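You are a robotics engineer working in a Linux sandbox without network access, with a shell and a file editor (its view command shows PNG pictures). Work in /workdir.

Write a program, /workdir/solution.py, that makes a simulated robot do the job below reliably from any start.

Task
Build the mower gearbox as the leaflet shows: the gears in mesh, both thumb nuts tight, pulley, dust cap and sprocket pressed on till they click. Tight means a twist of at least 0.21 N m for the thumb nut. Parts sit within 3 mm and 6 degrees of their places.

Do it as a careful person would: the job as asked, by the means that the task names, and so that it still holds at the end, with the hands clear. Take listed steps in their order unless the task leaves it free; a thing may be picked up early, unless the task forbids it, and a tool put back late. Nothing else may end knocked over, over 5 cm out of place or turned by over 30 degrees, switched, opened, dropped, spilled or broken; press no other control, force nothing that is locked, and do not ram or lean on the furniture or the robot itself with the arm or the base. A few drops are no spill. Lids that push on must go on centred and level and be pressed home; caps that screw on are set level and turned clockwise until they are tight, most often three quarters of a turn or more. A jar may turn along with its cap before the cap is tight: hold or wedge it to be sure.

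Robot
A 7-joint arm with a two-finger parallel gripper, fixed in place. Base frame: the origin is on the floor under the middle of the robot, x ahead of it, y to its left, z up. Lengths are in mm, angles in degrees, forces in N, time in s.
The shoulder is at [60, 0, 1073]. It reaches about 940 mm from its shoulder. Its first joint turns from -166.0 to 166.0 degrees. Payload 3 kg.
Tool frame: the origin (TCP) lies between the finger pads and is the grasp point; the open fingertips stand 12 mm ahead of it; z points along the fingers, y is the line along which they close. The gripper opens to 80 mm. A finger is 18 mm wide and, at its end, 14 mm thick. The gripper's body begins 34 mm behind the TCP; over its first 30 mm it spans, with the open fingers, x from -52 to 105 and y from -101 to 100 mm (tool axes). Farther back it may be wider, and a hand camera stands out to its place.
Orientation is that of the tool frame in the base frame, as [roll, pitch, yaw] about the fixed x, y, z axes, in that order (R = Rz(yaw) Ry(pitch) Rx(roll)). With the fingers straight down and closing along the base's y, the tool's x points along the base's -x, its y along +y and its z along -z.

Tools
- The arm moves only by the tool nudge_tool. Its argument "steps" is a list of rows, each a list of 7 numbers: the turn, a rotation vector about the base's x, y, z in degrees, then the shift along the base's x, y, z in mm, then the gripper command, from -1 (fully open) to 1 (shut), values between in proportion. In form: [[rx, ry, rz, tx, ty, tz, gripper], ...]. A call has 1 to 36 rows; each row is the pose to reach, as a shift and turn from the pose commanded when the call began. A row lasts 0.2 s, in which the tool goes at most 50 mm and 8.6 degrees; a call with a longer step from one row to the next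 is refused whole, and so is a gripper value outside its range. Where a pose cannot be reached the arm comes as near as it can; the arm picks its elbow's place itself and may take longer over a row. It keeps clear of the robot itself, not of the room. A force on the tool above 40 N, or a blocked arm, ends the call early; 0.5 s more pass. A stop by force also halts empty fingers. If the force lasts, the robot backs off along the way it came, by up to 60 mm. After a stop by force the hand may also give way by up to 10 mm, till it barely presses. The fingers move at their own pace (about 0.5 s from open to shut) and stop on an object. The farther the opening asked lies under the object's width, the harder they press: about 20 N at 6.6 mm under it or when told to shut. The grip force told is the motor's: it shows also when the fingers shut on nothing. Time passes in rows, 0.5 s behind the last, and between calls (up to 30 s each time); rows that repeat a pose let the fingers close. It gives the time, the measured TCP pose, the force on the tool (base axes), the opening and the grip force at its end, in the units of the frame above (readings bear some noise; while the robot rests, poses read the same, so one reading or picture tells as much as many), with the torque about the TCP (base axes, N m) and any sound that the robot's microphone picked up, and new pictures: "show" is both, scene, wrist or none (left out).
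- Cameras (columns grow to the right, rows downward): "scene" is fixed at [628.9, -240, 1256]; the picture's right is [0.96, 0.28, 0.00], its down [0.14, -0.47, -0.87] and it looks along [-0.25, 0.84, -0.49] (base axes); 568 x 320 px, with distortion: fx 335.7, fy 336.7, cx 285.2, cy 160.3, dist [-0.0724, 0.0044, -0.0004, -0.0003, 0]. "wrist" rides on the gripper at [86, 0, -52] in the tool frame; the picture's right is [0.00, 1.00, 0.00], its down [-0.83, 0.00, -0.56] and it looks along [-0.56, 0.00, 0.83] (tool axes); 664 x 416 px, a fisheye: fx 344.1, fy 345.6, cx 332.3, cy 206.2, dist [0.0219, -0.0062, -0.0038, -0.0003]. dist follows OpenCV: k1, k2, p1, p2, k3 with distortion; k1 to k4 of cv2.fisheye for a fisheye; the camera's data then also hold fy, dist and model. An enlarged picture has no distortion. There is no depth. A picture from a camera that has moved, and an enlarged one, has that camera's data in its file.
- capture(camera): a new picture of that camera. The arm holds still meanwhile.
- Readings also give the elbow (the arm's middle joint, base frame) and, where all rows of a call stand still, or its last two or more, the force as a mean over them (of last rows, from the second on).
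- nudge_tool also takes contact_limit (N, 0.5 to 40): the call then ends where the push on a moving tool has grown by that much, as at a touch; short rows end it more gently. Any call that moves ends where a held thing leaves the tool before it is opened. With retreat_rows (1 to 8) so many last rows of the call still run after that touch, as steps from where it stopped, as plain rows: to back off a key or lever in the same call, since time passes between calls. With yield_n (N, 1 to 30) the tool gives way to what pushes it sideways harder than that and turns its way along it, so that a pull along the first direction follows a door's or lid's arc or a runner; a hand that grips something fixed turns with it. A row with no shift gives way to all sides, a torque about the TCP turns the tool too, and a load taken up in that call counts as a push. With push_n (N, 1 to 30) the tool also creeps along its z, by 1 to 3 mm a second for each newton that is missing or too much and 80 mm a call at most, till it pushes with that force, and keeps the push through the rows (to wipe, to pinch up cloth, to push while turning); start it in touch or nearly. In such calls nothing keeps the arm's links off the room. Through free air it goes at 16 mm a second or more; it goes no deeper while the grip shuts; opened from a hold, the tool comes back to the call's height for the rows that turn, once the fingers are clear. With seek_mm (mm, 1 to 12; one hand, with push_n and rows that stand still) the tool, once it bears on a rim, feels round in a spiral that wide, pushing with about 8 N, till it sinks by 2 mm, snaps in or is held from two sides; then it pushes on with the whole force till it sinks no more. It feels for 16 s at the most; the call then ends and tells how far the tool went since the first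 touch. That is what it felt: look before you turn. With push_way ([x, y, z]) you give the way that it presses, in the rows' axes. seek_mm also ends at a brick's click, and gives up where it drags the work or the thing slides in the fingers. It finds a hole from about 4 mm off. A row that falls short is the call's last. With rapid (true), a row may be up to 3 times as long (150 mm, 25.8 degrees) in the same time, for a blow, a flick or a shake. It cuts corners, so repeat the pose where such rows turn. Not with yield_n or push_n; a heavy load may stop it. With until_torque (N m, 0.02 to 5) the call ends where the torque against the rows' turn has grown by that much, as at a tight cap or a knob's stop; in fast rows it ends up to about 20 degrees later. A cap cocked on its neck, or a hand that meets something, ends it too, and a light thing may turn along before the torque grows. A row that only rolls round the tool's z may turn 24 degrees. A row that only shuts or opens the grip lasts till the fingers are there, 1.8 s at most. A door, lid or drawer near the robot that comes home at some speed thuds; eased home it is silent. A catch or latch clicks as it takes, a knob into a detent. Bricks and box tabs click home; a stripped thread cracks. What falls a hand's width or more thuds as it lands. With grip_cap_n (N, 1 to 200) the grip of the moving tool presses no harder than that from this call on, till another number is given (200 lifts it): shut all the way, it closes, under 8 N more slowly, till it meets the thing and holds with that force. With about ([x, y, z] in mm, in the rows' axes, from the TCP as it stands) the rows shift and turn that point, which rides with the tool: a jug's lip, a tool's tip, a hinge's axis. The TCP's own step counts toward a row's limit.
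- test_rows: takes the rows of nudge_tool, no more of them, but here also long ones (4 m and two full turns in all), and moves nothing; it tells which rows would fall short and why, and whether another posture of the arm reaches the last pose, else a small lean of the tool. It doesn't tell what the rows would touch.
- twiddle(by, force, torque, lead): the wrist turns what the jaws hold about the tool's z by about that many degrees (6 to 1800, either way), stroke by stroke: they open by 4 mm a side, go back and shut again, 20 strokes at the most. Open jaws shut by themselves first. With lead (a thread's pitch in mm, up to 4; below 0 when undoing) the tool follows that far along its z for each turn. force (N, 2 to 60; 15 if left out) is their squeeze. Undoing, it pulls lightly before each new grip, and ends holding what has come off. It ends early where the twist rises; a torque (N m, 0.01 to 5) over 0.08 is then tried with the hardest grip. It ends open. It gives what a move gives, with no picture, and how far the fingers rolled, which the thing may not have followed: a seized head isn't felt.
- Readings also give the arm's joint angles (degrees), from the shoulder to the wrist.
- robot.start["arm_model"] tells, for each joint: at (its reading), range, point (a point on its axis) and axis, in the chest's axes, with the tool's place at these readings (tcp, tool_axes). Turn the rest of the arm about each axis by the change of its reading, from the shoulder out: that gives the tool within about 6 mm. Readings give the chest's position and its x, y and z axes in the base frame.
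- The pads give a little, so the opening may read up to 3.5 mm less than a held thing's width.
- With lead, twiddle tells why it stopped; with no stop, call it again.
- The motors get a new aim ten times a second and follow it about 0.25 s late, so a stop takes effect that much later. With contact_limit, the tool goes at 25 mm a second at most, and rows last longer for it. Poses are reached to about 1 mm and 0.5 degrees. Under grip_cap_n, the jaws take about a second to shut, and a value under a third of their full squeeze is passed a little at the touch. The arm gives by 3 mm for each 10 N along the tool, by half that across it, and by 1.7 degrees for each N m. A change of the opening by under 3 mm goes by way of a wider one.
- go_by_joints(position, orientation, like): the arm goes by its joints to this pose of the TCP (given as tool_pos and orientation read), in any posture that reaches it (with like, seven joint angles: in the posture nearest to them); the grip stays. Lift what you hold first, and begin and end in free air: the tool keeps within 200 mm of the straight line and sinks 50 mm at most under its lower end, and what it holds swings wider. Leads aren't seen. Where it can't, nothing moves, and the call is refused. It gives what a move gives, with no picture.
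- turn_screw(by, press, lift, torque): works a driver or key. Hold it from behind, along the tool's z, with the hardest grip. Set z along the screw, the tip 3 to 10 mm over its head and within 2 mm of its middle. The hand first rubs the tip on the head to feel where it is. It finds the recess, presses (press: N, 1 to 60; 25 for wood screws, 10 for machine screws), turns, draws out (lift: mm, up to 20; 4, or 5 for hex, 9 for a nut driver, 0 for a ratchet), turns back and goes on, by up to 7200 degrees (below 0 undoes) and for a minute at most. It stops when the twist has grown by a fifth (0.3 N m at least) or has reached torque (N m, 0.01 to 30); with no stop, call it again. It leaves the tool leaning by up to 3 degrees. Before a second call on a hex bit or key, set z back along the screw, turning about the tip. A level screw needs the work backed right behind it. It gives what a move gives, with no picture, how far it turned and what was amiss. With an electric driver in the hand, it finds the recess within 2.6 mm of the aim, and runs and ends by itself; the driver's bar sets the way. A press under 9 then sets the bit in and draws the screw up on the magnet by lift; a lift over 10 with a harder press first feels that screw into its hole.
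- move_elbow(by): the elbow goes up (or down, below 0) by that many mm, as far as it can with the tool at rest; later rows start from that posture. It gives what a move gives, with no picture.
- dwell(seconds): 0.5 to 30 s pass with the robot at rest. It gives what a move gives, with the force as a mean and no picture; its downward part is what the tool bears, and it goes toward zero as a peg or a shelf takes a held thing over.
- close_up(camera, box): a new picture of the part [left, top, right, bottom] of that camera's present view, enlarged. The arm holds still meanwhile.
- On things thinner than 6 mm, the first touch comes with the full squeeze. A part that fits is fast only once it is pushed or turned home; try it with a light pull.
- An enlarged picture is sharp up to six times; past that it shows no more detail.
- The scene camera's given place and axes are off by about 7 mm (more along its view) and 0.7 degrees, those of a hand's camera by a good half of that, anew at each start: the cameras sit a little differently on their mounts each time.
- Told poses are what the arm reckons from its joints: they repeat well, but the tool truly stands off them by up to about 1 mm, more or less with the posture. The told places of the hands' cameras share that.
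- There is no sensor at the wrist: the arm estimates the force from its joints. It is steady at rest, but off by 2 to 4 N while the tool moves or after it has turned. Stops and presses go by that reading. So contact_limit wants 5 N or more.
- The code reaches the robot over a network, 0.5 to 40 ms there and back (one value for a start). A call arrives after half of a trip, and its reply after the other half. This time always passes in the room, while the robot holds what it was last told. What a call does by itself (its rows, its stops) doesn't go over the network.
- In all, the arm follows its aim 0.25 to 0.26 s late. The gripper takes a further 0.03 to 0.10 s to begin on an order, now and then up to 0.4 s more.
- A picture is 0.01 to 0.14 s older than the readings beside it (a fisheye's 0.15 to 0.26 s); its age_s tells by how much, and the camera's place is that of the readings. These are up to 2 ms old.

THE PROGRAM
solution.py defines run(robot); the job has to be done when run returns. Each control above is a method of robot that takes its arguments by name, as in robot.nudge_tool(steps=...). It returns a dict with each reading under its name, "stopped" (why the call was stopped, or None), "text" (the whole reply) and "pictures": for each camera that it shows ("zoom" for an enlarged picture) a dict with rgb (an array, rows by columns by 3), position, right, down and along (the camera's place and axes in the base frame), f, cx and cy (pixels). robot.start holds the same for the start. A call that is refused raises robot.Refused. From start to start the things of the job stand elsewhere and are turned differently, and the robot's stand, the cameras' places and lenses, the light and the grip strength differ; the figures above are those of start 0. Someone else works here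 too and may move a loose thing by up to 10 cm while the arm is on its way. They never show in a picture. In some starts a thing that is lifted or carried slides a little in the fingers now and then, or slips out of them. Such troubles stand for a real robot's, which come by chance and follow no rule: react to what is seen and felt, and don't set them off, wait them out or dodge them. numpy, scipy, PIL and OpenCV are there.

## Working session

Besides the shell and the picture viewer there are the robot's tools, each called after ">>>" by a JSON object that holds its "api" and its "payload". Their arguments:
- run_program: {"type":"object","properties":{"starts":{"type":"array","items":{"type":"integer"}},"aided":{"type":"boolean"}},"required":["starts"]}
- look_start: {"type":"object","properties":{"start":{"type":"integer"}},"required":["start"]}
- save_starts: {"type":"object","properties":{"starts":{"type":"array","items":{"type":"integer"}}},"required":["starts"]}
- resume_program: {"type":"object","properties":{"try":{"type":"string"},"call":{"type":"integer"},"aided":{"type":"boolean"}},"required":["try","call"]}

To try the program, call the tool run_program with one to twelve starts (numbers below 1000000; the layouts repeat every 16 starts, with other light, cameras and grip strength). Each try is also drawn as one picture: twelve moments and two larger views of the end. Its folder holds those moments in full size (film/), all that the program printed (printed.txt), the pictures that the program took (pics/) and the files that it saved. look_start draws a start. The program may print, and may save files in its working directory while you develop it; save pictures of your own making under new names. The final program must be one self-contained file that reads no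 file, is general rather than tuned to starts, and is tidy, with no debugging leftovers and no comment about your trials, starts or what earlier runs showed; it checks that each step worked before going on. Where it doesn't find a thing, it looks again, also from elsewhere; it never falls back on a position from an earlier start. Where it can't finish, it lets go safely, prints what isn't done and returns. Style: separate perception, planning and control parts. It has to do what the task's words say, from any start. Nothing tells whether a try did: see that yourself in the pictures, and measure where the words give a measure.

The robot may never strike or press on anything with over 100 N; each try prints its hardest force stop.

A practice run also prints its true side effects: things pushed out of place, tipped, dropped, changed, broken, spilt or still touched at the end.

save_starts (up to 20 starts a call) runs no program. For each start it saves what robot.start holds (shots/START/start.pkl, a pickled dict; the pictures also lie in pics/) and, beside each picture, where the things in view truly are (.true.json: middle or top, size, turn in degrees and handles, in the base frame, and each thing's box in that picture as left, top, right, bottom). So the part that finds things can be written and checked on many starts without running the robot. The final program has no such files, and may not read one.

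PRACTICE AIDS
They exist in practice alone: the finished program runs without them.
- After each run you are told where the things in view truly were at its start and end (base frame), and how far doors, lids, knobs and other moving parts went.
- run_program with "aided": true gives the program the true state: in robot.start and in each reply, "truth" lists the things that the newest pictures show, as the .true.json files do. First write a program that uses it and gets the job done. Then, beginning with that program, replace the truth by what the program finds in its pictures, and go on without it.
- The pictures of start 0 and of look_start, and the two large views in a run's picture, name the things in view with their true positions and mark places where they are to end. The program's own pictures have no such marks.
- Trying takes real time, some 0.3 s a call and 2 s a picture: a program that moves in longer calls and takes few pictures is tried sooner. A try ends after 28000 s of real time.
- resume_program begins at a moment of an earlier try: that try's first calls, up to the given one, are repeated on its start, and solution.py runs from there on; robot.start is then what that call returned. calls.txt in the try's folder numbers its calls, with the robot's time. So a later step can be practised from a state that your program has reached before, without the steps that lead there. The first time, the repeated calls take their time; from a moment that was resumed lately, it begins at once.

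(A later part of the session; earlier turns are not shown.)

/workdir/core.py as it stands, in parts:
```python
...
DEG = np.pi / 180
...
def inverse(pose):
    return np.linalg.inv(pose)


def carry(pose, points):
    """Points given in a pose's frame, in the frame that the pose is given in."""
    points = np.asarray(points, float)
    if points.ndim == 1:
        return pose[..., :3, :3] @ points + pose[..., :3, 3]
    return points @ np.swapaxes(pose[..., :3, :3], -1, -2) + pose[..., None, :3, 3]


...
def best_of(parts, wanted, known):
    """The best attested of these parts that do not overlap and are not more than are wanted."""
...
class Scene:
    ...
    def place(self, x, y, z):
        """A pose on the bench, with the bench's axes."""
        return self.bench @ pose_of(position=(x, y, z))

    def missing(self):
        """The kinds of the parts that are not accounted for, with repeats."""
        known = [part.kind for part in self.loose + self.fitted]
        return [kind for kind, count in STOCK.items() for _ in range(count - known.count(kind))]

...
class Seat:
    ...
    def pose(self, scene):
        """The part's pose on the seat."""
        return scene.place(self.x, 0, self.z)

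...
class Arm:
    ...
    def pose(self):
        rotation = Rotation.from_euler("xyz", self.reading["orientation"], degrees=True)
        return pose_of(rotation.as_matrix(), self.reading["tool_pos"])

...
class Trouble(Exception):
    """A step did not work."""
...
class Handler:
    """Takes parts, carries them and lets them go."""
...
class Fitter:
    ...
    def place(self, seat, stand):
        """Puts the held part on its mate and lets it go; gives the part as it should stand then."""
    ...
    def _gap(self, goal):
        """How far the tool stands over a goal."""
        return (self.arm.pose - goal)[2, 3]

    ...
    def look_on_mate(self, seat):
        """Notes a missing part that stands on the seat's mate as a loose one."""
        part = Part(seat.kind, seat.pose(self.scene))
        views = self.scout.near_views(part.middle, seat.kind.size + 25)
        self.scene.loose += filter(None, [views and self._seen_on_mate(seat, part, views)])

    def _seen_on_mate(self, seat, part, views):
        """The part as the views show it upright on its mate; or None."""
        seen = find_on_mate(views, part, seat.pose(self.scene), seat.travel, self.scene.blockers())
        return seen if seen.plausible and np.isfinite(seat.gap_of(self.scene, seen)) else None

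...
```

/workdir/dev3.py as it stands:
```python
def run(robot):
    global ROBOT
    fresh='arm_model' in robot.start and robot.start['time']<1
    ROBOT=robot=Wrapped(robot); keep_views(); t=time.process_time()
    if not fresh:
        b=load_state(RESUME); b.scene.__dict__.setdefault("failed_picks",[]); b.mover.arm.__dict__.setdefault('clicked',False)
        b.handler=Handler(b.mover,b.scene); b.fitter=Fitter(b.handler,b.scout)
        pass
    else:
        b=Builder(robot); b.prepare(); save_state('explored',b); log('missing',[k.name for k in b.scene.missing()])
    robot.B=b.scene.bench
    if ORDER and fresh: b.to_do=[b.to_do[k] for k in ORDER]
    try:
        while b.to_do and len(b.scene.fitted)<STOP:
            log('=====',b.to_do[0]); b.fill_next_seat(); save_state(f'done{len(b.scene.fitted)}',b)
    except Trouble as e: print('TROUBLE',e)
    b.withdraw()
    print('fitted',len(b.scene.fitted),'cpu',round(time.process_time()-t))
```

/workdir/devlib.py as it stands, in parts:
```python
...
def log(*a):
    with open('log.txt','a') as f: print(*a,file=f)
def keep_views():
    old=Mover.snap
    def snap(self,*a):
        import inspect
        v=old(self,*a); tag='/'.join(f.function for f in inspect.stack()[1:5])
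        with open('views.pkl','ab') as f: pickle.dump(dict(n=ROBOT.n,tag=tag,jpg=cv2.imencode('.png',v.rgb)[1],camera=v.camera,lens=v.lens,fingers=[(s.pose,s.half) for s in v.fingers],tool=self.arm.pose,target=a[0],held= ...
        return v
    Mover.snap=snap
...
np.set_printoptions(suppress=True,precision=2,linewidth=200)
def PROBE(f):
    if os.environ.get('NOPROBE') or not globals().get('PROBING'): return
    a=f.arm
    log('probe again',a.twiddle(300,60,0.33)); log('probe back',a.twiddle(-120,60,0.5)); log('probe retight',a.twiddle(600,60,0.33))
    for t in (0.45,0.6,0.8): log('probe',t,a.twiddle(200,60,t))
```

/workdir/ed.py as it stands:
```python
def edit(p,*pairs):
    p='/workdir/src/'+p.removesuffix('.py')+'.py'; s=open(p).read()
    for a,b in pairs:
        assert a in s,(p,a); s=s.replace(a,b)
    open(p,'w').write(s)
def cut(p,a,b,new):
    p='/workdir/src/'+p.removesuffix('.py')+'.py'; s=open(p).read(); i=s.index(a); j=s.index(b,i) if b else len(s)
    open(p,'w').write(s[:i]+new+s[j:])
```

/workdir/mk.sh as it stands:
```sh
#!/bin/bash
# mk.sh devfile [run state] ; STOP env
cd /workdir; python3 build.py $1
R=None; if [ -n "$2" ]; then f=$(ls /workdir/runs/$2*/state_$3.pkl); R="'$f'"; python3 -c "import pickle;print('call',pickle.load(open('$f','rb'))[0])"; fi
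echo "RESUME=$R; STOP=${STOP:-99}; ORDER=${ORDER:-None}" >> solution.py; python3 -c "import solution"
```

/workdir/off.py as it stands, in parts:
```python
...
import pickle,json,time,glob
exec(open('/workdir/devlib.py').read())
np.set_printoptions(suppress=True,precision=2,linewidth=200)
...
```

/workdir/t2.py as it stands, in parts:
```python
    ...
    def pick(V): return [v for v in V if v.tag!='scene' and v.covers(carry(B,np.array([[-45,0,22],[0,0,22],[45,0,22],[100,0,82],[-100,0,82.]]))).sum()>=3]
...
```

```bash
cd /workdir; cat > /tmp/e.py <<'E'
import sys; sys.path.insert(0,'/workdir')
from ed import *
edit('e5_fitter',('''        self.scene.loose += filter(None, [views and self._seen_on_mate(seat, part, views)])
''','''        seen = self._seen_on_mate(seat, part, views) if views else None
        if seen:
            self.scene.loose += best_of([seen], self.scene.missing(), self.scene.loose)
'''))
s=open('/workdir/devlib.py').read()
s=s[:s.index('def PROBE')]+'''def instrument():
    G=globals()
    def after(owner,name,f):
        old=G[name] if owner is None else getattr(owner,name)
        def new(*a,**k):
            r=old(*a,**k); f(r,*a); return r
        G.__setitem__(name,new) if owner is None else setattr(owner,name,new)
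    B=lambda: inverse(ROBOT.B)
    after(None,'find_held',lambda r,v,h,t: log('held',r.middle-h.middle,r.axis-h.axis,round(r.support,2),round(r.length)))
    after(None,'find_mate',lambda r,*a: log('mate',B()[:3,:3]@r))
    after(None,'find_on_mate',lambda r,v,p,s,*a: log('seated',B()[:3,:3]@(r.pose-s)[:3,3],round(r.tilt/DEG,1),round(r.support,2),round(r.length)))
    after(Scout,'locate',lambda r,s,p: log('locate',p.kind.name,carry(inverse(s.scene.bench),p.middle).round(),round(p.support,2),round(p.tilt/DEG),len(r)))
    after(Scout,'search',lambda r,s,k,*a: log('searched',k.name,'missing',[m.name for m in s.scene.missing()]))
    after(Fitter,'_insert',lambda r,s,seat,goal,sp: log('gap',s._gap(goal).round(1),r))
    take=Handler.take
    def take2(s,part,t,views):
        log('transfer',round(t.grasp.lean/DEG),t.grasp.width,t.grasp.pose[:3,3],round(t.pick.cost,1),round(t.place.cost,1),t.resting and round(t.resting.tilt/DEG)); take(s,part,t,views)
    Handler.take=take2
    def init(s,*a): log('TROUBLE',*a)
    Trouble.__init__=init
'''
open('/workdir/devlib.py','w').write(s)
s=open('/workdir/dev3.py').read().replace('keep_views();','keep_views(); instrument();')
open('/workdir/dev3.py','w').write(s)
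E
python3 /tmp/e.py; ./mk.sh dev3.py; python3 lint.py core.py; cat snap/t32.py | head -40
```

```text
no doc __post_init__
from off import *
import sys
run=sys.argv[1]; rng=np.random.default_rng(int(sys.argv[2]))
def chain(b,p,seat):
    S=b.scene; out=[]; t=time.time()
    for k in range(6):
        r=TransferPlanner(b.mover.kinematics,S,p,S.place(seat.x,0,seat.z)).plan()
        if r is None: out.append('NONE'); break
        out.append(f'L{r.grasp.lean/DEG:.0f}g{r.grasp.cost:.1f}')
        if not r.resting: break
        out.append(f't{r.resting.tilt/DEG:.0f}'); S.loose.remove(p); p=r.resting; S.loose.append(p)
    else: out.append('LOOP')
    return ' '.join(out)+f' {time.time()-t:.0f}s'
for n in eval(sys.argv[4]):
    b=state(run,f'done{n}'); kind=b.to_do[0].kind; pool=[]
    tilts=np.arange(181); h=kind.depth(UP*np.cos(tilts*DEG)[:,None])+(kind.weight_z-kind.middle[2])*np.cos(tilts*DEG)
    rests=[t for t in tilts if t>0 and h[t]<=h[max(t-3,0):t+4].min() and not (t==180 and (kind in SHAFTS or kind.ends_alike))]
    for t in rests:
      for rep in range(int(sys.argv[3])):
        b=state(run,f'done{n}'); S=b.scene; seat=b.to_do[0]
        S.loose.remove([p for p in S.loose if p.kind is kind][0])
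        while True:
            xy=rng.uniform((-400,-235),(400,130)); axis=level(rng.uniform(0,6.28))*np.sin(t*DEG)+UP*np.cos(t*DEG)
            p=Part(kind,kind.posed(carry(S.bench,(*xy,100)),axis)); pts=carry(p.pose,kind.skin); fl=S.floor_under(pts)
            p.pose=shifted(p.pose,-UP*(pts[:,2]-fl).min())
            low=carry(p.pose,kind.skin)[:,2].min()
            if abs(low-fl.min())<1 and all(s.distance(carry(p.pose,kind.skin)).min()>0 for s in S.blockers()+[s for q in S.loose for s in q.solids]): break
        S.loose.append(p)
        print(kind.name[:7],t,xy.round(),round(np.linalg.norm((p.middle-b.mover.kinematics.shoulder)[:2])),chain(b,p,seat),flush=True)
```

>>> {"api": "run_program", "payload": {"starts": [305,306,307,308,309,310,312,313,314,316,317,319], "aided": true}}

```text
start 305: the program ran to its end; ended at 1343 s after 578 calls; force stops 0; side effects: none; picture: runs/025_start305/film.png
truly, at the start (base frame, mm): flanged bush middle [379.0, 158.0, 749.0], turned -78.0 degrees; flanged bush middle [763.0, 271.0, 749.0], turned -123.0 degrees; flanged bush middle [547.0, 311.0, 763.0], turned -138.0 degrees; flanged bush middle [388.0, -140.0, 749.0], turned -106.0 degrees; flanged bush middle [736.0, 72.0, 751.0], turned 152.0 degrees; flanged bush middle [735.0, -161.0, 751.0], turned 41.0 degrees; pinion shaft middle [737.0, 196.0, 782.0], turned -58.0 degrees; double gear shaft middle [627.0, 545.0, 777.0], turned 124.0 degrees; large gear shaft middle [530.0, 385.0, 796.0], turned -90.0 degrees; pillar middle [528.0, -214.0, 774.0], turned -151.0 degrees; pillar middle [739.0, 28.0, 760.0], turned 69.0 degrees; bridge plate middle [470.0, 140.0, 771.0], turned -90.0 degrees; thumb nut middle [447.0, -155.0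, 764.0], turned 146.0 degrees; thumb nut middle [764.0, -31.0, 750.0], turned -77.0 degrees; belt pulley middle [530.0, -75.0, 764.0], turned -90.0 degrees; dust cap middle [440.0, -79.0, 764.0], turned 102.0 degrees
truly, at the end (base frame, mm): flanged bush middle [620.0, 183.0, 825.0], turned -53.0 degrees; flanged bush middle [620.0, 139.0, 825.0], turned -60.0 degrees; flanged bush middle [620.0, 93.0, 775.0], turned 172.0 degrees; flanged bush middle [620.0, 93.0, 825.0], turned -117.0 degrees; pinion shaft middle [620.0, 183.0, 810.0], turned -58.0 degrees; double gear shaft middle [620.0, 139.0, 810.0], turned 164.0 degrees; large gear shaft middle [620.0, 93.0, 810.0], turned -83.0 degrees; pillar middle [620.0, 239.0, 796.0], turned -88.0 degrees; pillar middle [619.0, 38.0, 796.0], turned 108.0 degrees; bridge plate middle [620.0, 138.0, 821.0], turned -90.0 degrees; thumb nut middle [619.0, 39.0, 836.0], turned -30.0 degrees; thumb nut middle [621.0, 239.0, 836.0], turned 68.0 degrees; belt pulley middle [620.0, 183.0, 846.0], turned 0.0 degrees; dust cap middle [620.0, 139.0, 846.0], turned 172.0 degrees; drive sprocket middle [620.0, 93.0, 846.0], turned -17.0 degrees; gearbox base middle [620.0, 139.0, 794.0], turned -90.0 degrees
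fitted 17 cpu 245

start 306: the program ran to its end; ended at 1873 s after 737 calls; force stops 0; side effects: none; picture: runs/025_start306/film.png
truly, at the start (base frame, mm): flanged bush middle [312.0, 745.0, 763.0], turned -65.0 degrees; flanged bush middle [110.0, 573.0, 763.0], turned 45.0 degrees; flanged bush middle [172.0, 534.0, 763.0], turned -178.0 degrees; flanged bush middle [546.0, 528.0, 763.0], turned 125.0 degrees; flanged bush middle [547.0, 185.0, 763.0], turned -42.0 degrees; flanged bush middle [540.0, 413.0, 763.0], turned -77.0 degrees; pinion shaft middle [394.0, 731.0, 782.0], turned 165.0 degrees; double gear shaft middle [219.0, 743.0, 796.0], turned -45.0 degrees; large gear shaft middle [118.0, 740.0, 780.0], turned 29.0 degrees; pillar middle [461.0, 156.0, 750.0], turned 135.0 degrees; pillar middle [609.0, 465.0, 774.0], turned 7.0 degrees; bridge plate middle [304.0, 431.0, 771.0], turned -45.0 degrees; thumb nut middle [604.0, 233.0, 764.0], turned 174.0 degrees; thumb nut middle [289.0, 301.0, 750.0], turned 147.0 degrees; belt pulley middle [489.0, 590.0, 764.0], turned 83.0 degrees; dust cap middle [513.0, 207.0, 764.0], turned -147.0 degrees
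truly, at the end (base frame, mm): flanged bush middle [443.0, 505.0, 825.0], turned -46.0 degrees; flanged bush middle [380.0, 569.0, 825.0], turned 44.0 degrees; flanged bush middle [379.0, 569.0, 775.0], turned 94.0 degrees; flanged bush middle [411.0, 537.0, 825.0], turned 13.0 degrees; pinion shaft middle [379.0, 569.0, 810.0], turned 155.0 degrees; double gear shaft middle [411.0, 537.0, 810.0], turned -25.0 degrees; large gear shaft middle [443.0, 505.0, 810.0], turned 4.0 degrees; pillar middle [480.0, 466.0, 796.0], turned -77.0 degrees; bridge plate middle [411.0, 537.0, 821.0], turned -46.0 degrees; thumb nut middle [340.0, 608.0, 836.0], turned -17.0 degrees; thumb nut middle [481.0, 465.0, 836.0], turned -69.0 degrees; belt pulley middle [379.0, 569.0, 846.0], turned -31.0 degrees; dust cap middle [411.0, 537.0, 846.0], turned -63.0 degrees; drive sprocket middle [443.0, 505.0, 846.0], turned 86.0 degrees; gearbox base middle [411.0, 537.0, 794.0], turned -45.0 degrees; gearbox board middle [375.0, 502.0, 755.0], turned -45.0 degrees
The bush needs another go: the part is not home.
The bush needs another go: the hand has no room at the seat with this hold.
The bush needs another go: the part is not home.
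The bush needs another go: the part is not home.
fitted 17 cpu 290

start 307: the program ran to its end; ended at 1598 s after 719 calls; force stops 0; side effects: none; picture: runs/025_start307/film.png
truly, at the start (base frame, mm): flanged bush middle [153.0, 404.0, 749.0], turned 12.0 degrees; flanged bush middle [309.0, 731.0, 752.0], turned -49.0 degrees; flanged bush middle [77.0, 544.0, 763.0], turned -95.0 degrees; flanged bush middle [199.0, 336.0, 749.0], turned -178.0 degrees; flanged bush middle [149.0, 555.0, 763.0], turned -73.0 degrees; flanged bush middle [508.0, 208.0, 763.0], turned 28.0 degrees; pinion shaft middle [93.0, 823.0, 782.0], turned 44.0 degrees; double gear shaft middle [220.0, 817.0, 782.0], turned 65.0 degrees; large gear shaft middle [103.0, 647.0, 796.0], turned -45.0 degrees; pillar middle [387.0, 681.0, 760.0], turned 123.0 degrees; pillar middle [409.0, 573.0, 774.0], turned 154.0 degrees; bridge plate middle [233.0, 431.0, 771.0], turned -45.0 degrees; thumb nut middle [356.0, 255.0, 764.0], turned -85.0 degrees; thumb nut middle [590.0, 213.0, 750.0], turned 20.0 degrees; belt pulley middle [536.0, 504.0, 759.0], turned 118.0 degrees; dust cap middle [424.0, 149.0, 750.0], turned 7.0 degrees
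truly, at the end (base frame, mm): flanged bush middle [307.0, 569.0, 825.0], turned 41.0 degrees; flanged bush middle [370.0, 505.0, 825.0], turned -6.0 degrees; flanged bush middle [370.0, 505.0, 775.0], turned -68.0 degrees; flanged bush middle [339.0, 537.0, 825.0], turned -149.0 degrees; flanged bush middle [307.0, 569.0, 775.0], turned 0.0 degrees; pinion shaft middle [307.0, 569.0, 810.0], turned 16.0 degrees; double gear shaft middle [339.0, 537.0, 810.0], turned 60.0 degrees; large gear shaft middle [370.0, 505.0, 810.0], turned -38.0 degrees; pillar middle [269.0, 608.0, 796.0], turned 143.0 degrees; pillar middle [409.0, 466.0, 796.0], turned 48.0 degrees; bridge plate middle [339.0, 537.0, 821.0], turned -45.0 degrees; thumb nut middle [269.0, 608.0, 836.0], turned 65.0 degrees; thumb nut middle [410.0, 466.0, 836.0], turned 140.0 degrees; belt pulley middle [307.0, 569.0, 846.0], turned 175.0 degrees; dust cap middle [339.0, 537.0, 846.0], turned 90.0 degrees; drive sprocket middle [370.0, 505.0, 846.0], turned -71.0 degrees
fitted 17 cpu 335

start 308: the program ran to its end; ended at 1468 s after 629 calls; force stops 0; side effects: none; picture: runs/025_start308/film.png
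truly, at the start (base frame, mm): flanged bush middle [588.0, 482.0, 763.0], turned 89.0 degrees; flanged bush middle [180.0, 534.0, 752.0], turned -30.0 degrees; flanged bush middle [423.0, 290.0, 751.0], turned 69.0 degrees; flanged bush middle [288.0, 646.0, 763.0], turned 40.0 degrees; flanged bush middle [239.0, 588.0, 763.0], turned 172.0 degrees; flanged bush middle [513.0, 711.0, 749.0], turned 62.0 degrees; pinion shaft middle [241.0, 453.0, 782.0], turned 32.0 degrees; double gear shaft middle [138.0, 593.0, 796.0], turned 145.0 degrees; large gear shaft middle [153.0, 803.0, 782.0], turned 75.0 degrees; pillar middle [492.0, 624.0, 774.0], turned 29.0 degrees; pillar middle [486.0, 216.0, 760.0], turned 147.0 degrees; bridge plate middle [339.0, 467.0, 771.0], turned -45.0 degrees; thumb nut middle [737.0, 422.0, 764.0], turned 22.0 degrees; thumb nut middle [670.0, 456.0, 764.0], turned -134.0 degrees; belt pulley middle [595.0, 560.0, 764.0], turned 141.0 degrees; dust cap middle [453.0, 246.0, 750.0], turned -100.0 degrees
truly, at the end (base frame, mm): flanged bush middle [414.0, 604.0, 775.0], turned 50.0 degrees; flanged bush middle [478.0, 541.0, 825.0], turned 42.0 degrees; flanged bush middle [414.0, 604.0, 825.0], turned 39.0 degrees; flanged bush middle [477.0, 541.0, 775.0], turned 156.0 degrees; flanged bush middle [446.0, 572.0, 825.0], turned -84.0 degrees; pinion shaft middle [414.0, 603.0, 810.0], turned 23.0 degrees; double gear shaft middle [446.0, 572.0, 810.0], turned 161.0 degrees; large gear shaft middle [478.0, 541.0, 810.0], turned 92.0 degrees; pillar middle [375.0, 643.0, 796.0], turned -83.0 degrees; pillar middle [516.0, 502.0, 796.0], turned -99.0 degrees; bridge plate middle [445.0, 572.0, 821.0], turned -45.0 degrees; thumb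 nut middle [516.0, 502.0, 836.0], turned 159.0 degrees; thumb nut middle [375.0, 643.0, 836.0], turned 21.0 degrees; belt pulley middle [414.0, 603.0, 846.0], turned 56.0 degrees; dust cap middle [446.0, 572.0, 846.0], turned -36.0 degrees; drive sprocket middle [478.0, 541.0, 846.0], turned -19.0 degrees
fitted 17 cpu 260

start 309: the program ran to its end; ended at 1758 s after 716 calls; force stops 0; side effects: none; picture: runs/025_start309/film.png
truly, at the start (base frame, mm): flanged bush middle [230.0, 603.0, 763.0], turned -39.0 degrees; flanged bush middle [282.0, 329.0, 749.0], turned -75.0 degrees; flanged bush middle [432.0, 685.0, 749.0], turned -35.0 degrees; flanged bush middle [592.0, 581.0, 749.0], turned 110.0 degrees; flanged bush middle [474.0, 590.0, 763.0], turned -120.0 degrees; flanged bush middle [616.0, 455.0, 763.0], turned 164.0 degrees; pinion shaft middle [371.0, 751.0, 782.0], turned 71.0 degrees; double gear shaft middle [163.0, 812.0, 782.0], turned 78.0 degrees; large gear shaft middle [173.0, 647.0, 796.0], turned -45.0 degrees; pillar middle [624.0, 399.0, 774.0], turned -62.0 degrees; pillar middle [528.0, 396.0, 774.0], turned 16.0 degrees; bridge plate middle [304.0, 431.0, 771.0], turned -45.0 degrees; thumb nut middle [619.0, 263.0, 764.0], turned -26.0 degrees; thumb nut middle [387.0, 279.0, 764.0], turned 140.0 degrees; belt pulley middle [710.0, 434.0, 750.0], turned 156.0 degrees; dust cap middle [668.0, 315.0, 764.0], turned -23.0 degrees
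truly, at the end (base frame, mm): flanged bush middle [379.0, 570.0, 825.0], turned -9.0 degrees; flanged bush middle [442.0, 505.0, 775.0], turned -12.0 degrees; flanged bush middle [411.0, 538.0, 825.0], turned -172.0 degrees; flanged bush middle [442.0, 506.0, 825.0], turned -10.0 degrees; flanged bush middle [379.0, 570.0, 775.0], turned 170.0 degrees; pinion shaft middle [379.0, 570.0, 810.0], turned 62.0 degrees; double gear shaft middle [411.0, 538.0, 810.0], turned 97.0 degrees; large gear shaft middle [442.0, 506.0, 810.0], turned -27.0 degrees; pillar middle [341.0, 609.0, 796.0], turned -3.0 degrees; pillar middle [481.0, 466.0, 796.0], turned 51.0 degrees; bridge plate middle [411.0, 537.0, 821.0], turned -46.0 degrees; thumb nut middle [481.0, 466.0, 836.0], turned 113.0 degrees; thumb nut middle [341.0, 608.0, 836.0], turned -62.0 degrees; belt pulley middle [379.0, 570.0, 846.0], turned -149.0 degrees; dust cap middle [411.0, 538.0, 846.0], turned 52.0 degrees; drive sprocket middle [442.0, 506.0, 846.0], turned -79.0 degrees
The bush needs another go: the part is no longer where it was.
The bush needs another go: the part is no longer where it was.
The bush needs another go: the part is no longer where it was.
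fitted 17 cpu 379

start 310: the program ran to its end; ended at 1811 s after 669 calls; force stops 0; side effects: none; picture: runs/025_start310/film.png
truly, at the start (base frame, mm): flanged bush middle [341.0, 563.0, 763.0], turned -81.0 degrees; flanged bush middle [709.0, 349.0, 763.0], turned -18.0 degrees; flanged bush middle [542.0, 573.0, 749.0], turned -153.0 degrees; flanged bush middle [320.0, 277.0, 749.0], turned 112.0 degrees; pinion shaft middle [255.0, 458.0, 796.0], turned 86.0 degrees; double gear shaft middle [184.0, 697.0, 782.0], turned -17.0 degrees; large gear shaft middle [398.0, 722.0, 782.0], turned 23.0 degrees; pillar middle [480.0, 218.0, 774.0], turned 36.0 degrees; pillar middle [762.0, 281.0, 774.0], turned -16.0 degrees; bridge plate middle [375.0, 361.0, 771.0], turned -45.0 degrees; thumb nut middle [556.0, 519.0, 764.0], turned -86.0 degrees; thumb nut middle [628.0, 465.0, 764.0], turned 156.0 degrees; belt pulley middle [651.0, 129.0, 764.0], turned -88.0 degrees; dust cap middle [385.0, 228.0, 750.0], turned 164.0 degrees; drive sprocket middle [556.0, 143.0, 764.0], turned -134.0 degrees
truly, at the end (base frame, mm): flanged bush middle [483.0, 466.0, 825.0], turned 74.0 degrees; flanged bush middle [514.0, 434.0, 825.0], turned -154.0 degrees; double gear shaft middle [482.0, 466.0, 810.0], turned 4.0 degrees; large gear shaft middle [514.0, 434.0, 810.0], turned -40.0 degrees; pillar middle [552.0, 395.0, 796.0], turned -11.0 degrees; bridge plate middle [482.0, 466.0, 821.0], turned -46.0 degrees; thumb nut middle [552.0, 395.0, 836.0], turned -122.0 degrees; thumb nut middle [412.0, 538.0, 836.0], turned 162.0 degrees; belt pulley middle [451.0, 498.0, 846.0], turned -4.0 degrees; dust cap middle [482.0, 466.0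, 846.0], turned -132.0 degrees; drive sprocket middle [514.0, 434.0, 846.0], turned -164.0 degrees; gearbox base middle [482.0, 466.0, 794.0], turned -45.0 degrees; gearbox board middle [446.0, 431.0, 755.0], turned -45.0 degrees; gearbox leaflet middle [710.0, 683.0, 873.0], turned -41.0 degrees
The bush needs another go: the part is no longer where it was.
fitted 17 cpu 348

start 312: the program ran to its end; ended at 2110 s after 929 calls; force stops 1, the hardest at 40 N; side effects: none; picture: runs/025_start312/film.png
truly, at the start (base frame, mm): flanged bush middle [310.0, 354.0, 763.0], turned -112.0 degrees; flanged bush middle [250.0, 375.0, 749.0], turned 32.0 degrees; flanged bush middle [314.0, 295.0, 749.0], turned 120.0 degrees; flanged bush middle [489.0, 109.0, 749.0], turned -3.0 degrees; flanged bush middle [751.0, 404.0, 749.0], turned 93.0 degrees; flanged bush middle [675.0, 344.0, 763.0], turned -8.0 degrees; pinion shaft middle [381.0, 726.0, 782.0], turned 48.0 degrees; double gear shaft middle [255.0, 707.0, 796.0], turned -45.0 degrees; large gear shaft middle [130.0, 749.0, 773.0], turned -130.0 degrees; pillar middle [651.0, 485.0, 760.0], turned -54.0 degrees; pillar middle [559.0, 117.0, 774.0], turned -132.0 degrees; bridge plate middle [339.0, 396.0, 771.0], turned -45.0 degrees; thumb nut middle [508.0, 324.0, 764.0], turned 172.0 degrees; thumb nut middle [646.0, 421.0, 764.0], turned 151.0 degrees; belt pulley middle [655.0, 223.0, 764.0], turned -133.0 degrees; dust cap middle [401.0, 243.0, 750.0], turned 84.0 degrees
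truly, at the end (base frame, mm): flanged bush middle [478.0, 470.0, 775.0], turned 99.0 degrees; flanged bush middle [446.0, 502.0, 825.0], turned -105.0 degrees; flanged bush middle [414.0, 534.0, 825.0], turned -84.0 degrees; flanged bush middle [478.0, 471.0, 825.0], turned -103.0 degrees; flanged bush middle [414.0, 534.0, 775.0], turned -57.0 degrees; pinion shaft middle [414.0, 535.0, 810.0], turned 34.0 degrees; double gear shaft middle [446.0, 503.0, 810.0], turned -24.0 degrees; large gear shaft middle [478.0, 471.0, 810.0], turned -115.0 degrees; pillar middle [517.0, 432.0, 796.0], turned -109.0 degrees; pillar middle [375.0, 573.0, 796.0], turned -53.0 degrees; bridge plate middle [446.0, 502.0, 821.0], turned -45.0 degrees; thumb nut middle [517.0, 432.0, 836.0], turned -91.0 degrees; thumb nut middle [375.0, 573.0, 836.0], turned -78.0 degrees; belt pulley middle [414.0, 535.0, 846.0], turned -58.0 degrees; dust cap middle [446.0, 503.0, 846.0], turned -160.0 degrees; drive sprocket middle [478.0, 471.0, 846.0], turned -72.0 degrees
The bush needs another go: the part is no longer where it was.
The bush needs another go: the part slipped out of the fingers.
The thumb nut needs another go: the part slipped out of the fingers.
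fitted 17 cpu 583

start 313: the program ran to its end; ended at 1577 s after 574 calls; force stops 0; side effects: none; picture: runs/025_start313/film.png
truly, at the start (base frame, mm): flanged bush middle [51.0, 754.0, 763.0], turned -105.0 degrees; flanged bush middle [121.0, 433.0, 749.0], turned -111.0 degrees; flanged bush middle [552.0, 457.0, 763.0], turned -26.0 degrees; flanged bush middle [448.0, 412.0, 763.0], turned 37.0 degrees; flanged bush middle [604.0, 436.0, 751.0], turned 142.0 degrees; flanged bush middle [369.0, 184.0, 749.0], turned -74.0 degrees; pinion shaft middle [282.0, 756.0, 782.0], turned -97.0 degrees; double gear shaft middle [78.0, 833.0, 779.0], turned -116.0 degrees; large gear shaft middle [76.0, 525.0, 796.0], turned -144.0 degrees; pillar middle [293.0, 247.0, 760.0], turned -85.0 degrees; pillar middle [466.0, 532.0, 774.0], turned 148.0 degrees; bridge plate middle [233.0, 431.0, 771.0], turned -45.0 degrees; thumb nut middle [356.0, 668.0, 764.0], turned -34.0 degrees; thumb nut middle [426.0, 571.0, 764.0], turned 87.0 degrees; belt pulley middle [645.0, 376.0, 764.0], turned 3.0 degrees; dust cap middle [556.0, 286.0, 764.0], turned 125.0 degrees
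truly, at the end (base frame, mm): flanged bush middle [307.0, 569.0, 825.0], turned -84.0 degrees; flanged bush middle [308.0, 569.0, 775.0], turned -76.0 degrees; flanged bush middle [371.0, 505.0, 775.0], turned 160.0 degrees; flanged bush middle [339.0, 538.0, 825.0], turned -154.0 degrees; flanged bush middle [371.0, 506.0, 825.0], turned -20.0 degrees; pinion shaft middle [307.0, 569.0, 810.0], turned -104.0 degrees; double gear shaft middle [339.0, 537.0, 810.0], turned 75.0 degrees; large gear shaft middle [371.0, 506.0, 810.0], turned -135.0 degrees; pillar middle [410.0, 466.0, 796.0], turned -32.0 degrees; pillar middle [270.0, 608.0, 796.0], turned 68.0 degrees; bridge plate middle [339.0, 537.0, 821.0], turned -45.0 degrees; thumb nut middle [269.0, 608.0, 836.0], turned -55.0 degrees; thumb nut middle [410.0, 466.0, 836.0], turned 75.0 degrees; belt pulley middle [307.0, 569.0, 846.0], turned 88.0 degrees; dust cap middle [339.0, 537.0, 846.0], turned -160.0 degrees; drive sprocket middle [371.0, 506.0, 846.0], turned -98.0 degrees
fitted 17 cpu 251

start 314: the program ran to its end; ended at 1642 s after 690 calls; force stops 0; side effects: none; picture: runs/025_start314/film.png
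truly, at the start (base frame, mm): flanged bush middle [344.0, 277.0, 749.0], turned 22.0 degrees; flanged bush middle [326.0, 501.0, 763.0], turned -45.0 degrees; flanged bush middle [505.0, 632.0, 749.0], turned -164.0 degrees; flanged bush middle [140.0, 570.0, 763.0], turned 61.0 degrees; flanged bush middle [690.0, 223.0, 752.0], turned -147.0 degrees; flanged bush middle [581.0, 580.0, 749.0], turned 166.0 degrees; pinion shaft middle [411.0, 711.0, 782.0], turned -139.0 degrees; double gear shaft middle [152.0, 716.0, 796.0], turned 165.0 degrees; large gear shaft middle [371.0, 778.0, 772.0], turned -59.0 degrees; pillar middle [455.0, 692.0, 760.0], turned -25.0 degrees; pillar middle [730.0, 365.0, 774.0], turned -46.0 degrees; bridge plate middle [339.0, 396.0, 771.0], turned -45.0 degrees; thumb nut middle [626.0, 206.0, 764.0], turned 93.0 degrees; thumb nut middle [601.0, 154.0, 764.0], turned -171.0 degrees; belt pulley middle [615.0, 514.0, 755.0], turned -146.0 degrees; dust cap middle [535.0, 366.0, 764.0], turned -170.0 degrees
truly, at the end (base frame, mm): flanged bush middle [413.0, 534.0, 825.0], turned 63.0 degrees; flanged bush middle [413.0, 534.0, 775.0], turned -115.0 degrees; flanged bush middle [477.0, 470.0, 775.0], turned -100.0 degrees; flanged bush middle [445.0, 502.0, 825.0], turned 132.0 degrees; flanged bush middle [476.0, 470.0, 825.0], turned 161.0 degrees; pinion shaft middle [413.0, 534.0, 810.0], turned -154.0 degrees; double gear shaft middle [445.0, 502.0, 810.0], turned 175.0 degrees; large gear shaft middle [476.0, 470.0, 810.0], turned -35.0 degrees; pillar middle [515.0, 431.0, 796.0], turned -99.0 degrees; pillar middle [374.0, 573.0, 796.0], turned 16.0 degrees; bridge plate middle [445.0, 502.0, 821.0], turned -45.0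 degrees; thumb nut middle [374.0, 572.0, 836.0], turned -113.0 degrees; thumb nut middle [516.0, 431.0, 836.0], turned -28.0 degrees; belt pulley middle [413.0, 534.0, 846.0], turned -126.0 degrees; dust cap middle [445.0, 502.0, 846.0], turned -135.0 degrees; drive sprocket middle [476.0, 470.0, 846.0], turned -71.0 degrees
fitted 17 cpu 387

start 316: the program ran to its end; ended at 1481 s after 657 calls; force stops 0; side effects: none; picture: runs/025_start316/film.png
truly, at the start (base frame, mm): flanged bush middle [379.0, 296.0, 763.0], turned -65.0 degrees; flanged bush middle [450.0, 265.0, 763.0], turned -40.0 degrees; flanged bush middle [461.0, 696.0, 749.0], turned -42.0 degrees; flanged bush middle [153.0, 486.0, 749.0], turned -180.0 degrees; flanged bush middle [392.0, 668.0, 763.0], turned 7.0 degrees; flanged bush middle [474.0, 592.0, 763.0], turned -158.0 degrees; pinion shaft middle [267.0, 789.0, 796.0], turned 120.0 degrees; double gear shaft middle [170.0, 817.0, 782.0], turned -180.0 degrees; large gear shaft middle [173.0, 647.0, 796.0], turned -45.0 degrees; pillar middle [556.0, 598.0, 760.0], turned -51.0 degrees; pillar middle [692.0, 457.0, 760.0], turned -62.0 degrees; bridge plate middle [304.0, 431.0, 771.0], turned -45.0 degrees; thumb nut middle [551.0, 521.0, 764.0], turned 17.0 degrees; thumb nut middle [641.0, 387.0, 764.0], turned 69.0 degrees; belt pulley middle [286.0, 344.0, 756.0], turned 80.0 degrees; dust cap middle [192.0, 408.0, 750.0], turned 165.0 degrees
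truly, at the end (base frame, mm): flanged bush middle [443.0, 505.0, 775.0], turned -11.0 degrees; flanged bush middle [380.0, 569.0, 775.0], turned -81.0 degrees; flanged bush middle [412.0, 537.0, 825.0], turned -32.0 degrees; flanged bush middle [444.0, 504.0, 825.0], turned -144.0 degrees; flanged bush middle [380.0, 569.0, 825.0], turned -144.0 degrees; pinion shaft middle [380.0, 569.0, 810.0], turned 99.0 degrees; double gear shaft middle [412.0, 537.0, 810.0], turned -163.0 degrees; large gear shaft middle [444.0, 505.0, 810.0], turned -31.0 degrees; pillar middle [482.0, 466.0, 796.0], turned -5.0 degrees; pillar middle [340.0, 608.0, 796.0], turned -17.0 degrees; bridge plate middle [411.0, 537.0, 821.0], turned -45.0 degrees; thumb nut middle [482.0, 466.0, 836.0], turned 17.0 degrees; thumb nut middle [341.0, 608.0, 836.0], turned -141.0 degrees; belt pulley middle [380.0, 569.0, 846.0], turned 134.0 degrees; dust cap middle [412.0, 537.0, 846.0], turned -95.0 degrees; drive sprocket middle [444.0, 505.0, 846.0], turned 25.0 degrees
fitted 17 cpu 282

start 317: the program ran to its end; ended at 1564 s after 688 calls; force stops 0; side effects: none; picture: runs/025_start317/film.png
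truly, at the start (base frame, mm): flanged bush middle [502.0, 693.0, 751.0], turned 176.0 degrees; flanged bush middle [522.0, 595.0, 763.0], turned 139.0 degrees; flanged bush middle [380.0, 732.0, 763.0], turned -169.0 degrees; flanged bush middle [628.0, 118.0, 763.0], turned 101.0 degrees; flanged bush middle [320.0, 380.0, 749.0], turned 101.0 degrees; flanged bush middle [711.0, 385.0, 763.0], turned -40.0 degrees; pinion shaft middle [649.0, 543.0, 782.0], turned -121.0 degrees; double gear shaft middle [242.0, 500.0, 796.0], turned -157.0 degrees; large gear shaft middle [279.0, 612.0, 796.0], turned -45.0 degrees; pillar middle [517.0, 220.0, 774.0], turned -167.0 degrees; pillar middle [753.0, 271.0, 774.0], turned -13.0 degrees; bridge plate middle [410.0, 396.0, 771.0], turned -45.0 degrees; thumb nut middle [377.0, 309.0, 750.0], turned 29.0 degrees; thumb nut middle [716.0, 515.0, 750.0], turned 118.0 degrees; belt pulley middle [537.0, 303.0, 764.0], turned -50.0 degrees; dust cap middle [699.0, 179.0, 764.0], turned -105.0 degrees
truly, at the end (base frame, mm): flanged bush middle [548.0, 472.0, 825.0], turned 19.0 degrees; flanged bush middle [517.0, 503.0, 825.0], turned -137.0 degrees; flanged bush middle [548.0, 471.0, 775.0], turned -92.0 degrees; flanged bush middle [485.0, 535.0, 825.0], turned 130.0 degrees; pinion shaft middle [485.0, 535.0, 810.0], turned -111.0 degrees; double gear shaft middle [517.0, 503.0, 810.0], turned -132.0 degrees; large gear shaft middle [548.0, 472.0, 810.0], turned -121.0 degrees; pillar middle [586.0, 432.0, 796.0], turned 148.0 degrees; pillar middle [446.0, 574.0, 796.0], turned 54.0 degrees; bridge plate middle [516.0, 503.0, 821.0], turned -45.0 degrees; thumb nut middle [446.0, 574.0, 836.0], turned 157.0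 degrees; thumb nut middle [587.0, 432.0, 836.0], turned 103.0 degrees; belt pulley middle [485.0, 535.0, 846.0], turned -5.0 degrees; dust cap middle [517.0, 503.0, 846.0], turned -20.0 degrees; drive sprocket middle [548.0, 472.0, 846.0], turned -129.0 degrees; gearbox base middle [516.0, 503.0, 794.0], turned -45.0 degrees
fitted 17 cpu 306

start 319: the program ran to its end; ended at 1912 s after 912 calls; force stops 0; side effects: none; picture: runs/025_start319/film.png
truly, at the start (base frame, mm): flanged bush middle [365.0, 653.0, 763.0], turned -111.0 degrees; flanged bush middle [100.0, 613.0, 763.0], turned 125.0 degrees; flanged bush middle [324.0, 343.0, 763.0], turned -92.0 degrees; flanged bush middle [12.0, 582.0, 763.0], turned 143.0 degrees; flanged bush middle [513.0, 550.0, 749.0], turned -62.0 degrees; flanged bush middle [519.0, 465.0, 763.0], turned 157.0 degrees; pinion shaft middle [213.0, 776.0, 796.0], turned -52.0 degrees; double gear shaft middle [281.0, 732.0, 796.0], turned -32.0 degrees; large gear shaft middle [67.0, 682.0, 796.0], turned -45.0 degrees; pillar middle [461.0, 529.0, 774.0], turned 84.0 degrees; pillar middle [535.0, 340.0, 774.0], turned -100.0 degrees; bridge plate middle [198.0, 467.0, 771.0], turned -45.0 degrees; thumb nut middle [565.0, 415.0, 764.0], turned 121.0 degrees; thumb nut middle [218.0, 334.0, 750.0], turned -115.0 degrees; belt pulley middle [392.0, 357.0, 764.0], turned -45.0 degrees; dust cap middle [416.0, 584.0, 764.0], turned 77.0 degrees
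truly, at the end (base frame, mm): flanged bush middle [337.0, 540.0, 775.0], turned -77.0 degrees; flanged bush middle [273.0, 604.0, 775.0], turned -167.0 degrees; flanged bush middle [305.0, 572.0, 825.0], turned 142.0 degrees; flanged bush middle [337.0, 540.0, 825.0], turned -128.0 degrees; flanged bush middle [273.0, 604.0, 825.0], turned -173.0 degrees; pinion shaft middle [273.0, 604.0, 810.0], turned -62.0 degrees; double gear shaft middle [305.0, 571.0, 810.0], turned -7.0 degrees; large gear shaft middle [337.0, 540.0, 810.0], turned -34.0 degrees; pillar middle [375.0, 501.0, 796.0], turned -5.0 degrees; pillar middle [234.0, 643.0, 796.0], turned -53.0 degrees; bridge plate middle [305.0, 572.0, 821.0], turned -45.0 degrees; thumb nut middle [234.0, 643.0, 836.0], turned -70.0 degrees; thumb nut middle [375.0, 501.0, 836.0], turned 10.0 degrees; belt pulley middle [273.0, 604.0, 846.0], turned -30.0 degrees; dust cap middle [305.0, 571.0, 846.0], turned -17.0 degrees; drive sprocket middle [337.0, 540.0, 846.0], turned 103.0 degrees
The pillar needs another go: the part slipped out of the fingers.
The pillar needs another go: there is no way to take the part.
The pillar needs another go: there is no way to take the part.
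The pillar needs another go: there is no way to take the part.
The pillar needs another go: there is no way to take the part.
The pillar needs another go: there is no way to take the part.
The pillar needs another go: there is no way to take the part.
The pillar needs another go: there is no way to take the part.
The pillar needs another go: there is no way to take the part.
The bush needs another go: the part slipped out of the fingers.
The thumb nut needs another go: the part is no longer where it was.
The thumb nut needs another go: the part slipped out of the fingers.
fitted 17 cpu 418
```

```bash
cd /workdir; grep -v -E "^#|== state" runs/025_start306/log.txt | awk '/=====/{n++} {a[NR]=$0; b[NR]=n} /TROUBLE/{t[n]=1} END{for(i=1;i<=NR;i++) if(t[b[i]]) print a[i]}' | cut -c1-140; echo; grep -v -E "^#|== state" runs/025_start319/log.txt | awk '/=====/{n++} {a[NR]=$0; b[NR]=n} /TROUBLE/{t[n]=1} END{for(i=1;i<=NR;i++) if(t[b[i]]) print a[i]}' | cut -c1-140
```

```text
===== bush at -0 mm along the base, 12 mm over the board
locate bush [ 346. -153.    9.] 0.81 0 2
transfer 0 26 [ 0.   0.  24.5] 2.8 0.3 None
held [-0.   -0.74  0.89] [ 0.01 -0.    0.  ] 0.79 277
mate [ 0.4  -0.11  0.  ]
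gap 1.7 True
seated [-1.15 -0.19  5.15] 0.5 0.4 288
seated [-1.39 -0.03  5.43] 1.4 0.41 288
TROUBLE the part is not home
locate bush [-3.  1. 23.] 0.47 7 2
transfer 0 26 [ 0.   0.  24.5] 3.0 0.3 None
held [ 3.11 -0.21 -5.34] [-0.22 -0.01  0.02] 0.38 223
mate [-0.3  -1.31  0.  ]
TROUBLE the hand has no room at the seat with this hold
locate bush [-2.  2. 24.] 0.47 15 4
transfer 0 26 [ 0.   0.  24.5] 4.9 0.3 None
held [-3.33 -0.14 -0.63] [ 0.21 -0.01  0.02] 0.42 274
mate [-0.38 -1.54  0.  ]
gap 3.6 True
seated [0.18 1.28 4.17] 0.8 0.43 292
seated [-0.03  1.46  3.42] 1.6 0.46 292
TROUBLE the part is not home
locate bush [-0.  2. 24.] 0.42 6 4
seated [-0.76  0.89  4.48] 0.8 0.33 293
seated [-0.07  1.44  3.56] 1.3 0.43 292
TROUBLE the part is not home
locate bush [ 0.  2. 23.] 0.43 6 4
transfer 0 26 [ 0.   0.  24.5] 3.0 0.3 None
held [-0.01 -0.27 -1.08] [-0.01 -0.    0.  ] 0.36 269
mate [-0.36 -1.43  0.  ]
gap -0.1 True
seated [-0.71 -0.59  0.23] 0.7 0.87 285

===== pillar at +100 mm along the base, 22 mm over the board
seated [-0.08  0.22 11.49] 0.1 0.2 265
locate pillar [142.  80.  20.] 0.74 0 2
searched pillar missing []
locate pillar [142.  80.  20.] 0.82 0 2
transfer 0 20 [ 0.    0.   28.25] 0.7 0.6 None
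TROUBLE the part slipped out of the fingers
seated [-0.15  1.53  9.48] 1.2 0.19 251
searched pillar missing []
locate pillar [86. 69. 10.] 0.72 90 2
TROUBLE there is no way to take the part
locate pillar [86. 69. 10.] 0.69 90 2
TROUBLE there is no way to take the part
locate pillar [86. 69. 10.] 0.71 90 2
TROUBLE there is no way to take the part
locate pillar [86. 69. 10.] 0.68 90 2
TROUBLE there is no way to take the part
locate pillar [86. 69. 10.] 0.7 90 2
TROUBLE there is no way to take the part
locate pillar [86. 69. 10.] 0.67 90 2
TROUBLE there is no way to take the part
locate pillar [86. 69. 10.] 0.7 90 2
TROUBLE there is no way to take the part
locate pillar [86. 69. 10.] 0.6 90 2
TROUBLE there is no way to take the part
locate pillar [86. 69. 10.] 0.7 90 2
transfer -40 20 [10.   0.  39.5] 10.5 7.4 0
locate pillar [151.  68.  20.] 0.82 0 2
transfer 0 20 [ 0.    0.   28.25] 0.7 0.6 None
held [ 0.    0.3  -0.13] [-0. -0.  0.] 0.73 172
mate [ 0.54 -0.51  0.  ]
gap -0.0 True
seated [ 0.28 -0.04 -0.54] 0.1 0.87 253
===== bush at +45 mm along the base, 62 mm over the board
locate bush [164. 131.  -5.] 0.83 0 2
transfer 0 26 [ 0.   0.  24.5] 2.9 0.2 None
TROUBLE the part slipped out of the fingers
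seated [-0.02  0.19  0.83] 0.7 0.25 231
searched bush missing []
locate bush [132.  97.   9.] 0.77 0 2
transfer 0 26 [ 0.   0.  24.5] 2.9 0.2 None
held [-0.   -0.05  0.75] [ 0.   -0.01  0.  ] 0.79 264
mate [0.14 0.36 0.  ]
gap -1.0 True
seated [ 0.18  0.24 -0.12] 0.5 0.84 232
===== thumb nut at -100 mm along the base, 72 mm over the board
locate thumb nut [296.  73.  10.] 0.78 0 2
transfer 0 28 [ 0.   0.  16.5] 0.7 0.2 None
TROUBLE the part is no longer where it was
locate thumb nut [296.  73.  10.] 0.78 0 0
locate thumb nut [311.  22.  10.] 0.79 0 2
searched thumb nut missing []
locate thumb nut [311.  22.  10.] 0.78 0 2
transfer 0 28 [ 0.   0.  16.5] 0.7 0.2 None
TROUBLE the part slipped out of the fingers
seated [-0.06  0.04  1.12] 0.4 0.14 303
locate thumb nut [314.  21.  10.] 0.75 0 2
searched thumb nut missing []
locate thumb nut [314.  21.  10.] 0.79 0 2
transfer 0 28 [ 0.   0.  16.5] 0.7 0.2 None
held [0.   0.01 0.59] [0. 0. 0.] 0.74 238
mate [ 0.08 -0.64  0.  ]
gap 7.9 True
seated [-0.46  0.65  5.61] 1.3 0.77 305
seated [ 0.14 -0.02 -0.21] 0.3 0.83 305
seated [ 0.05  0.   -0.  ] 0.4 0.86 303
```

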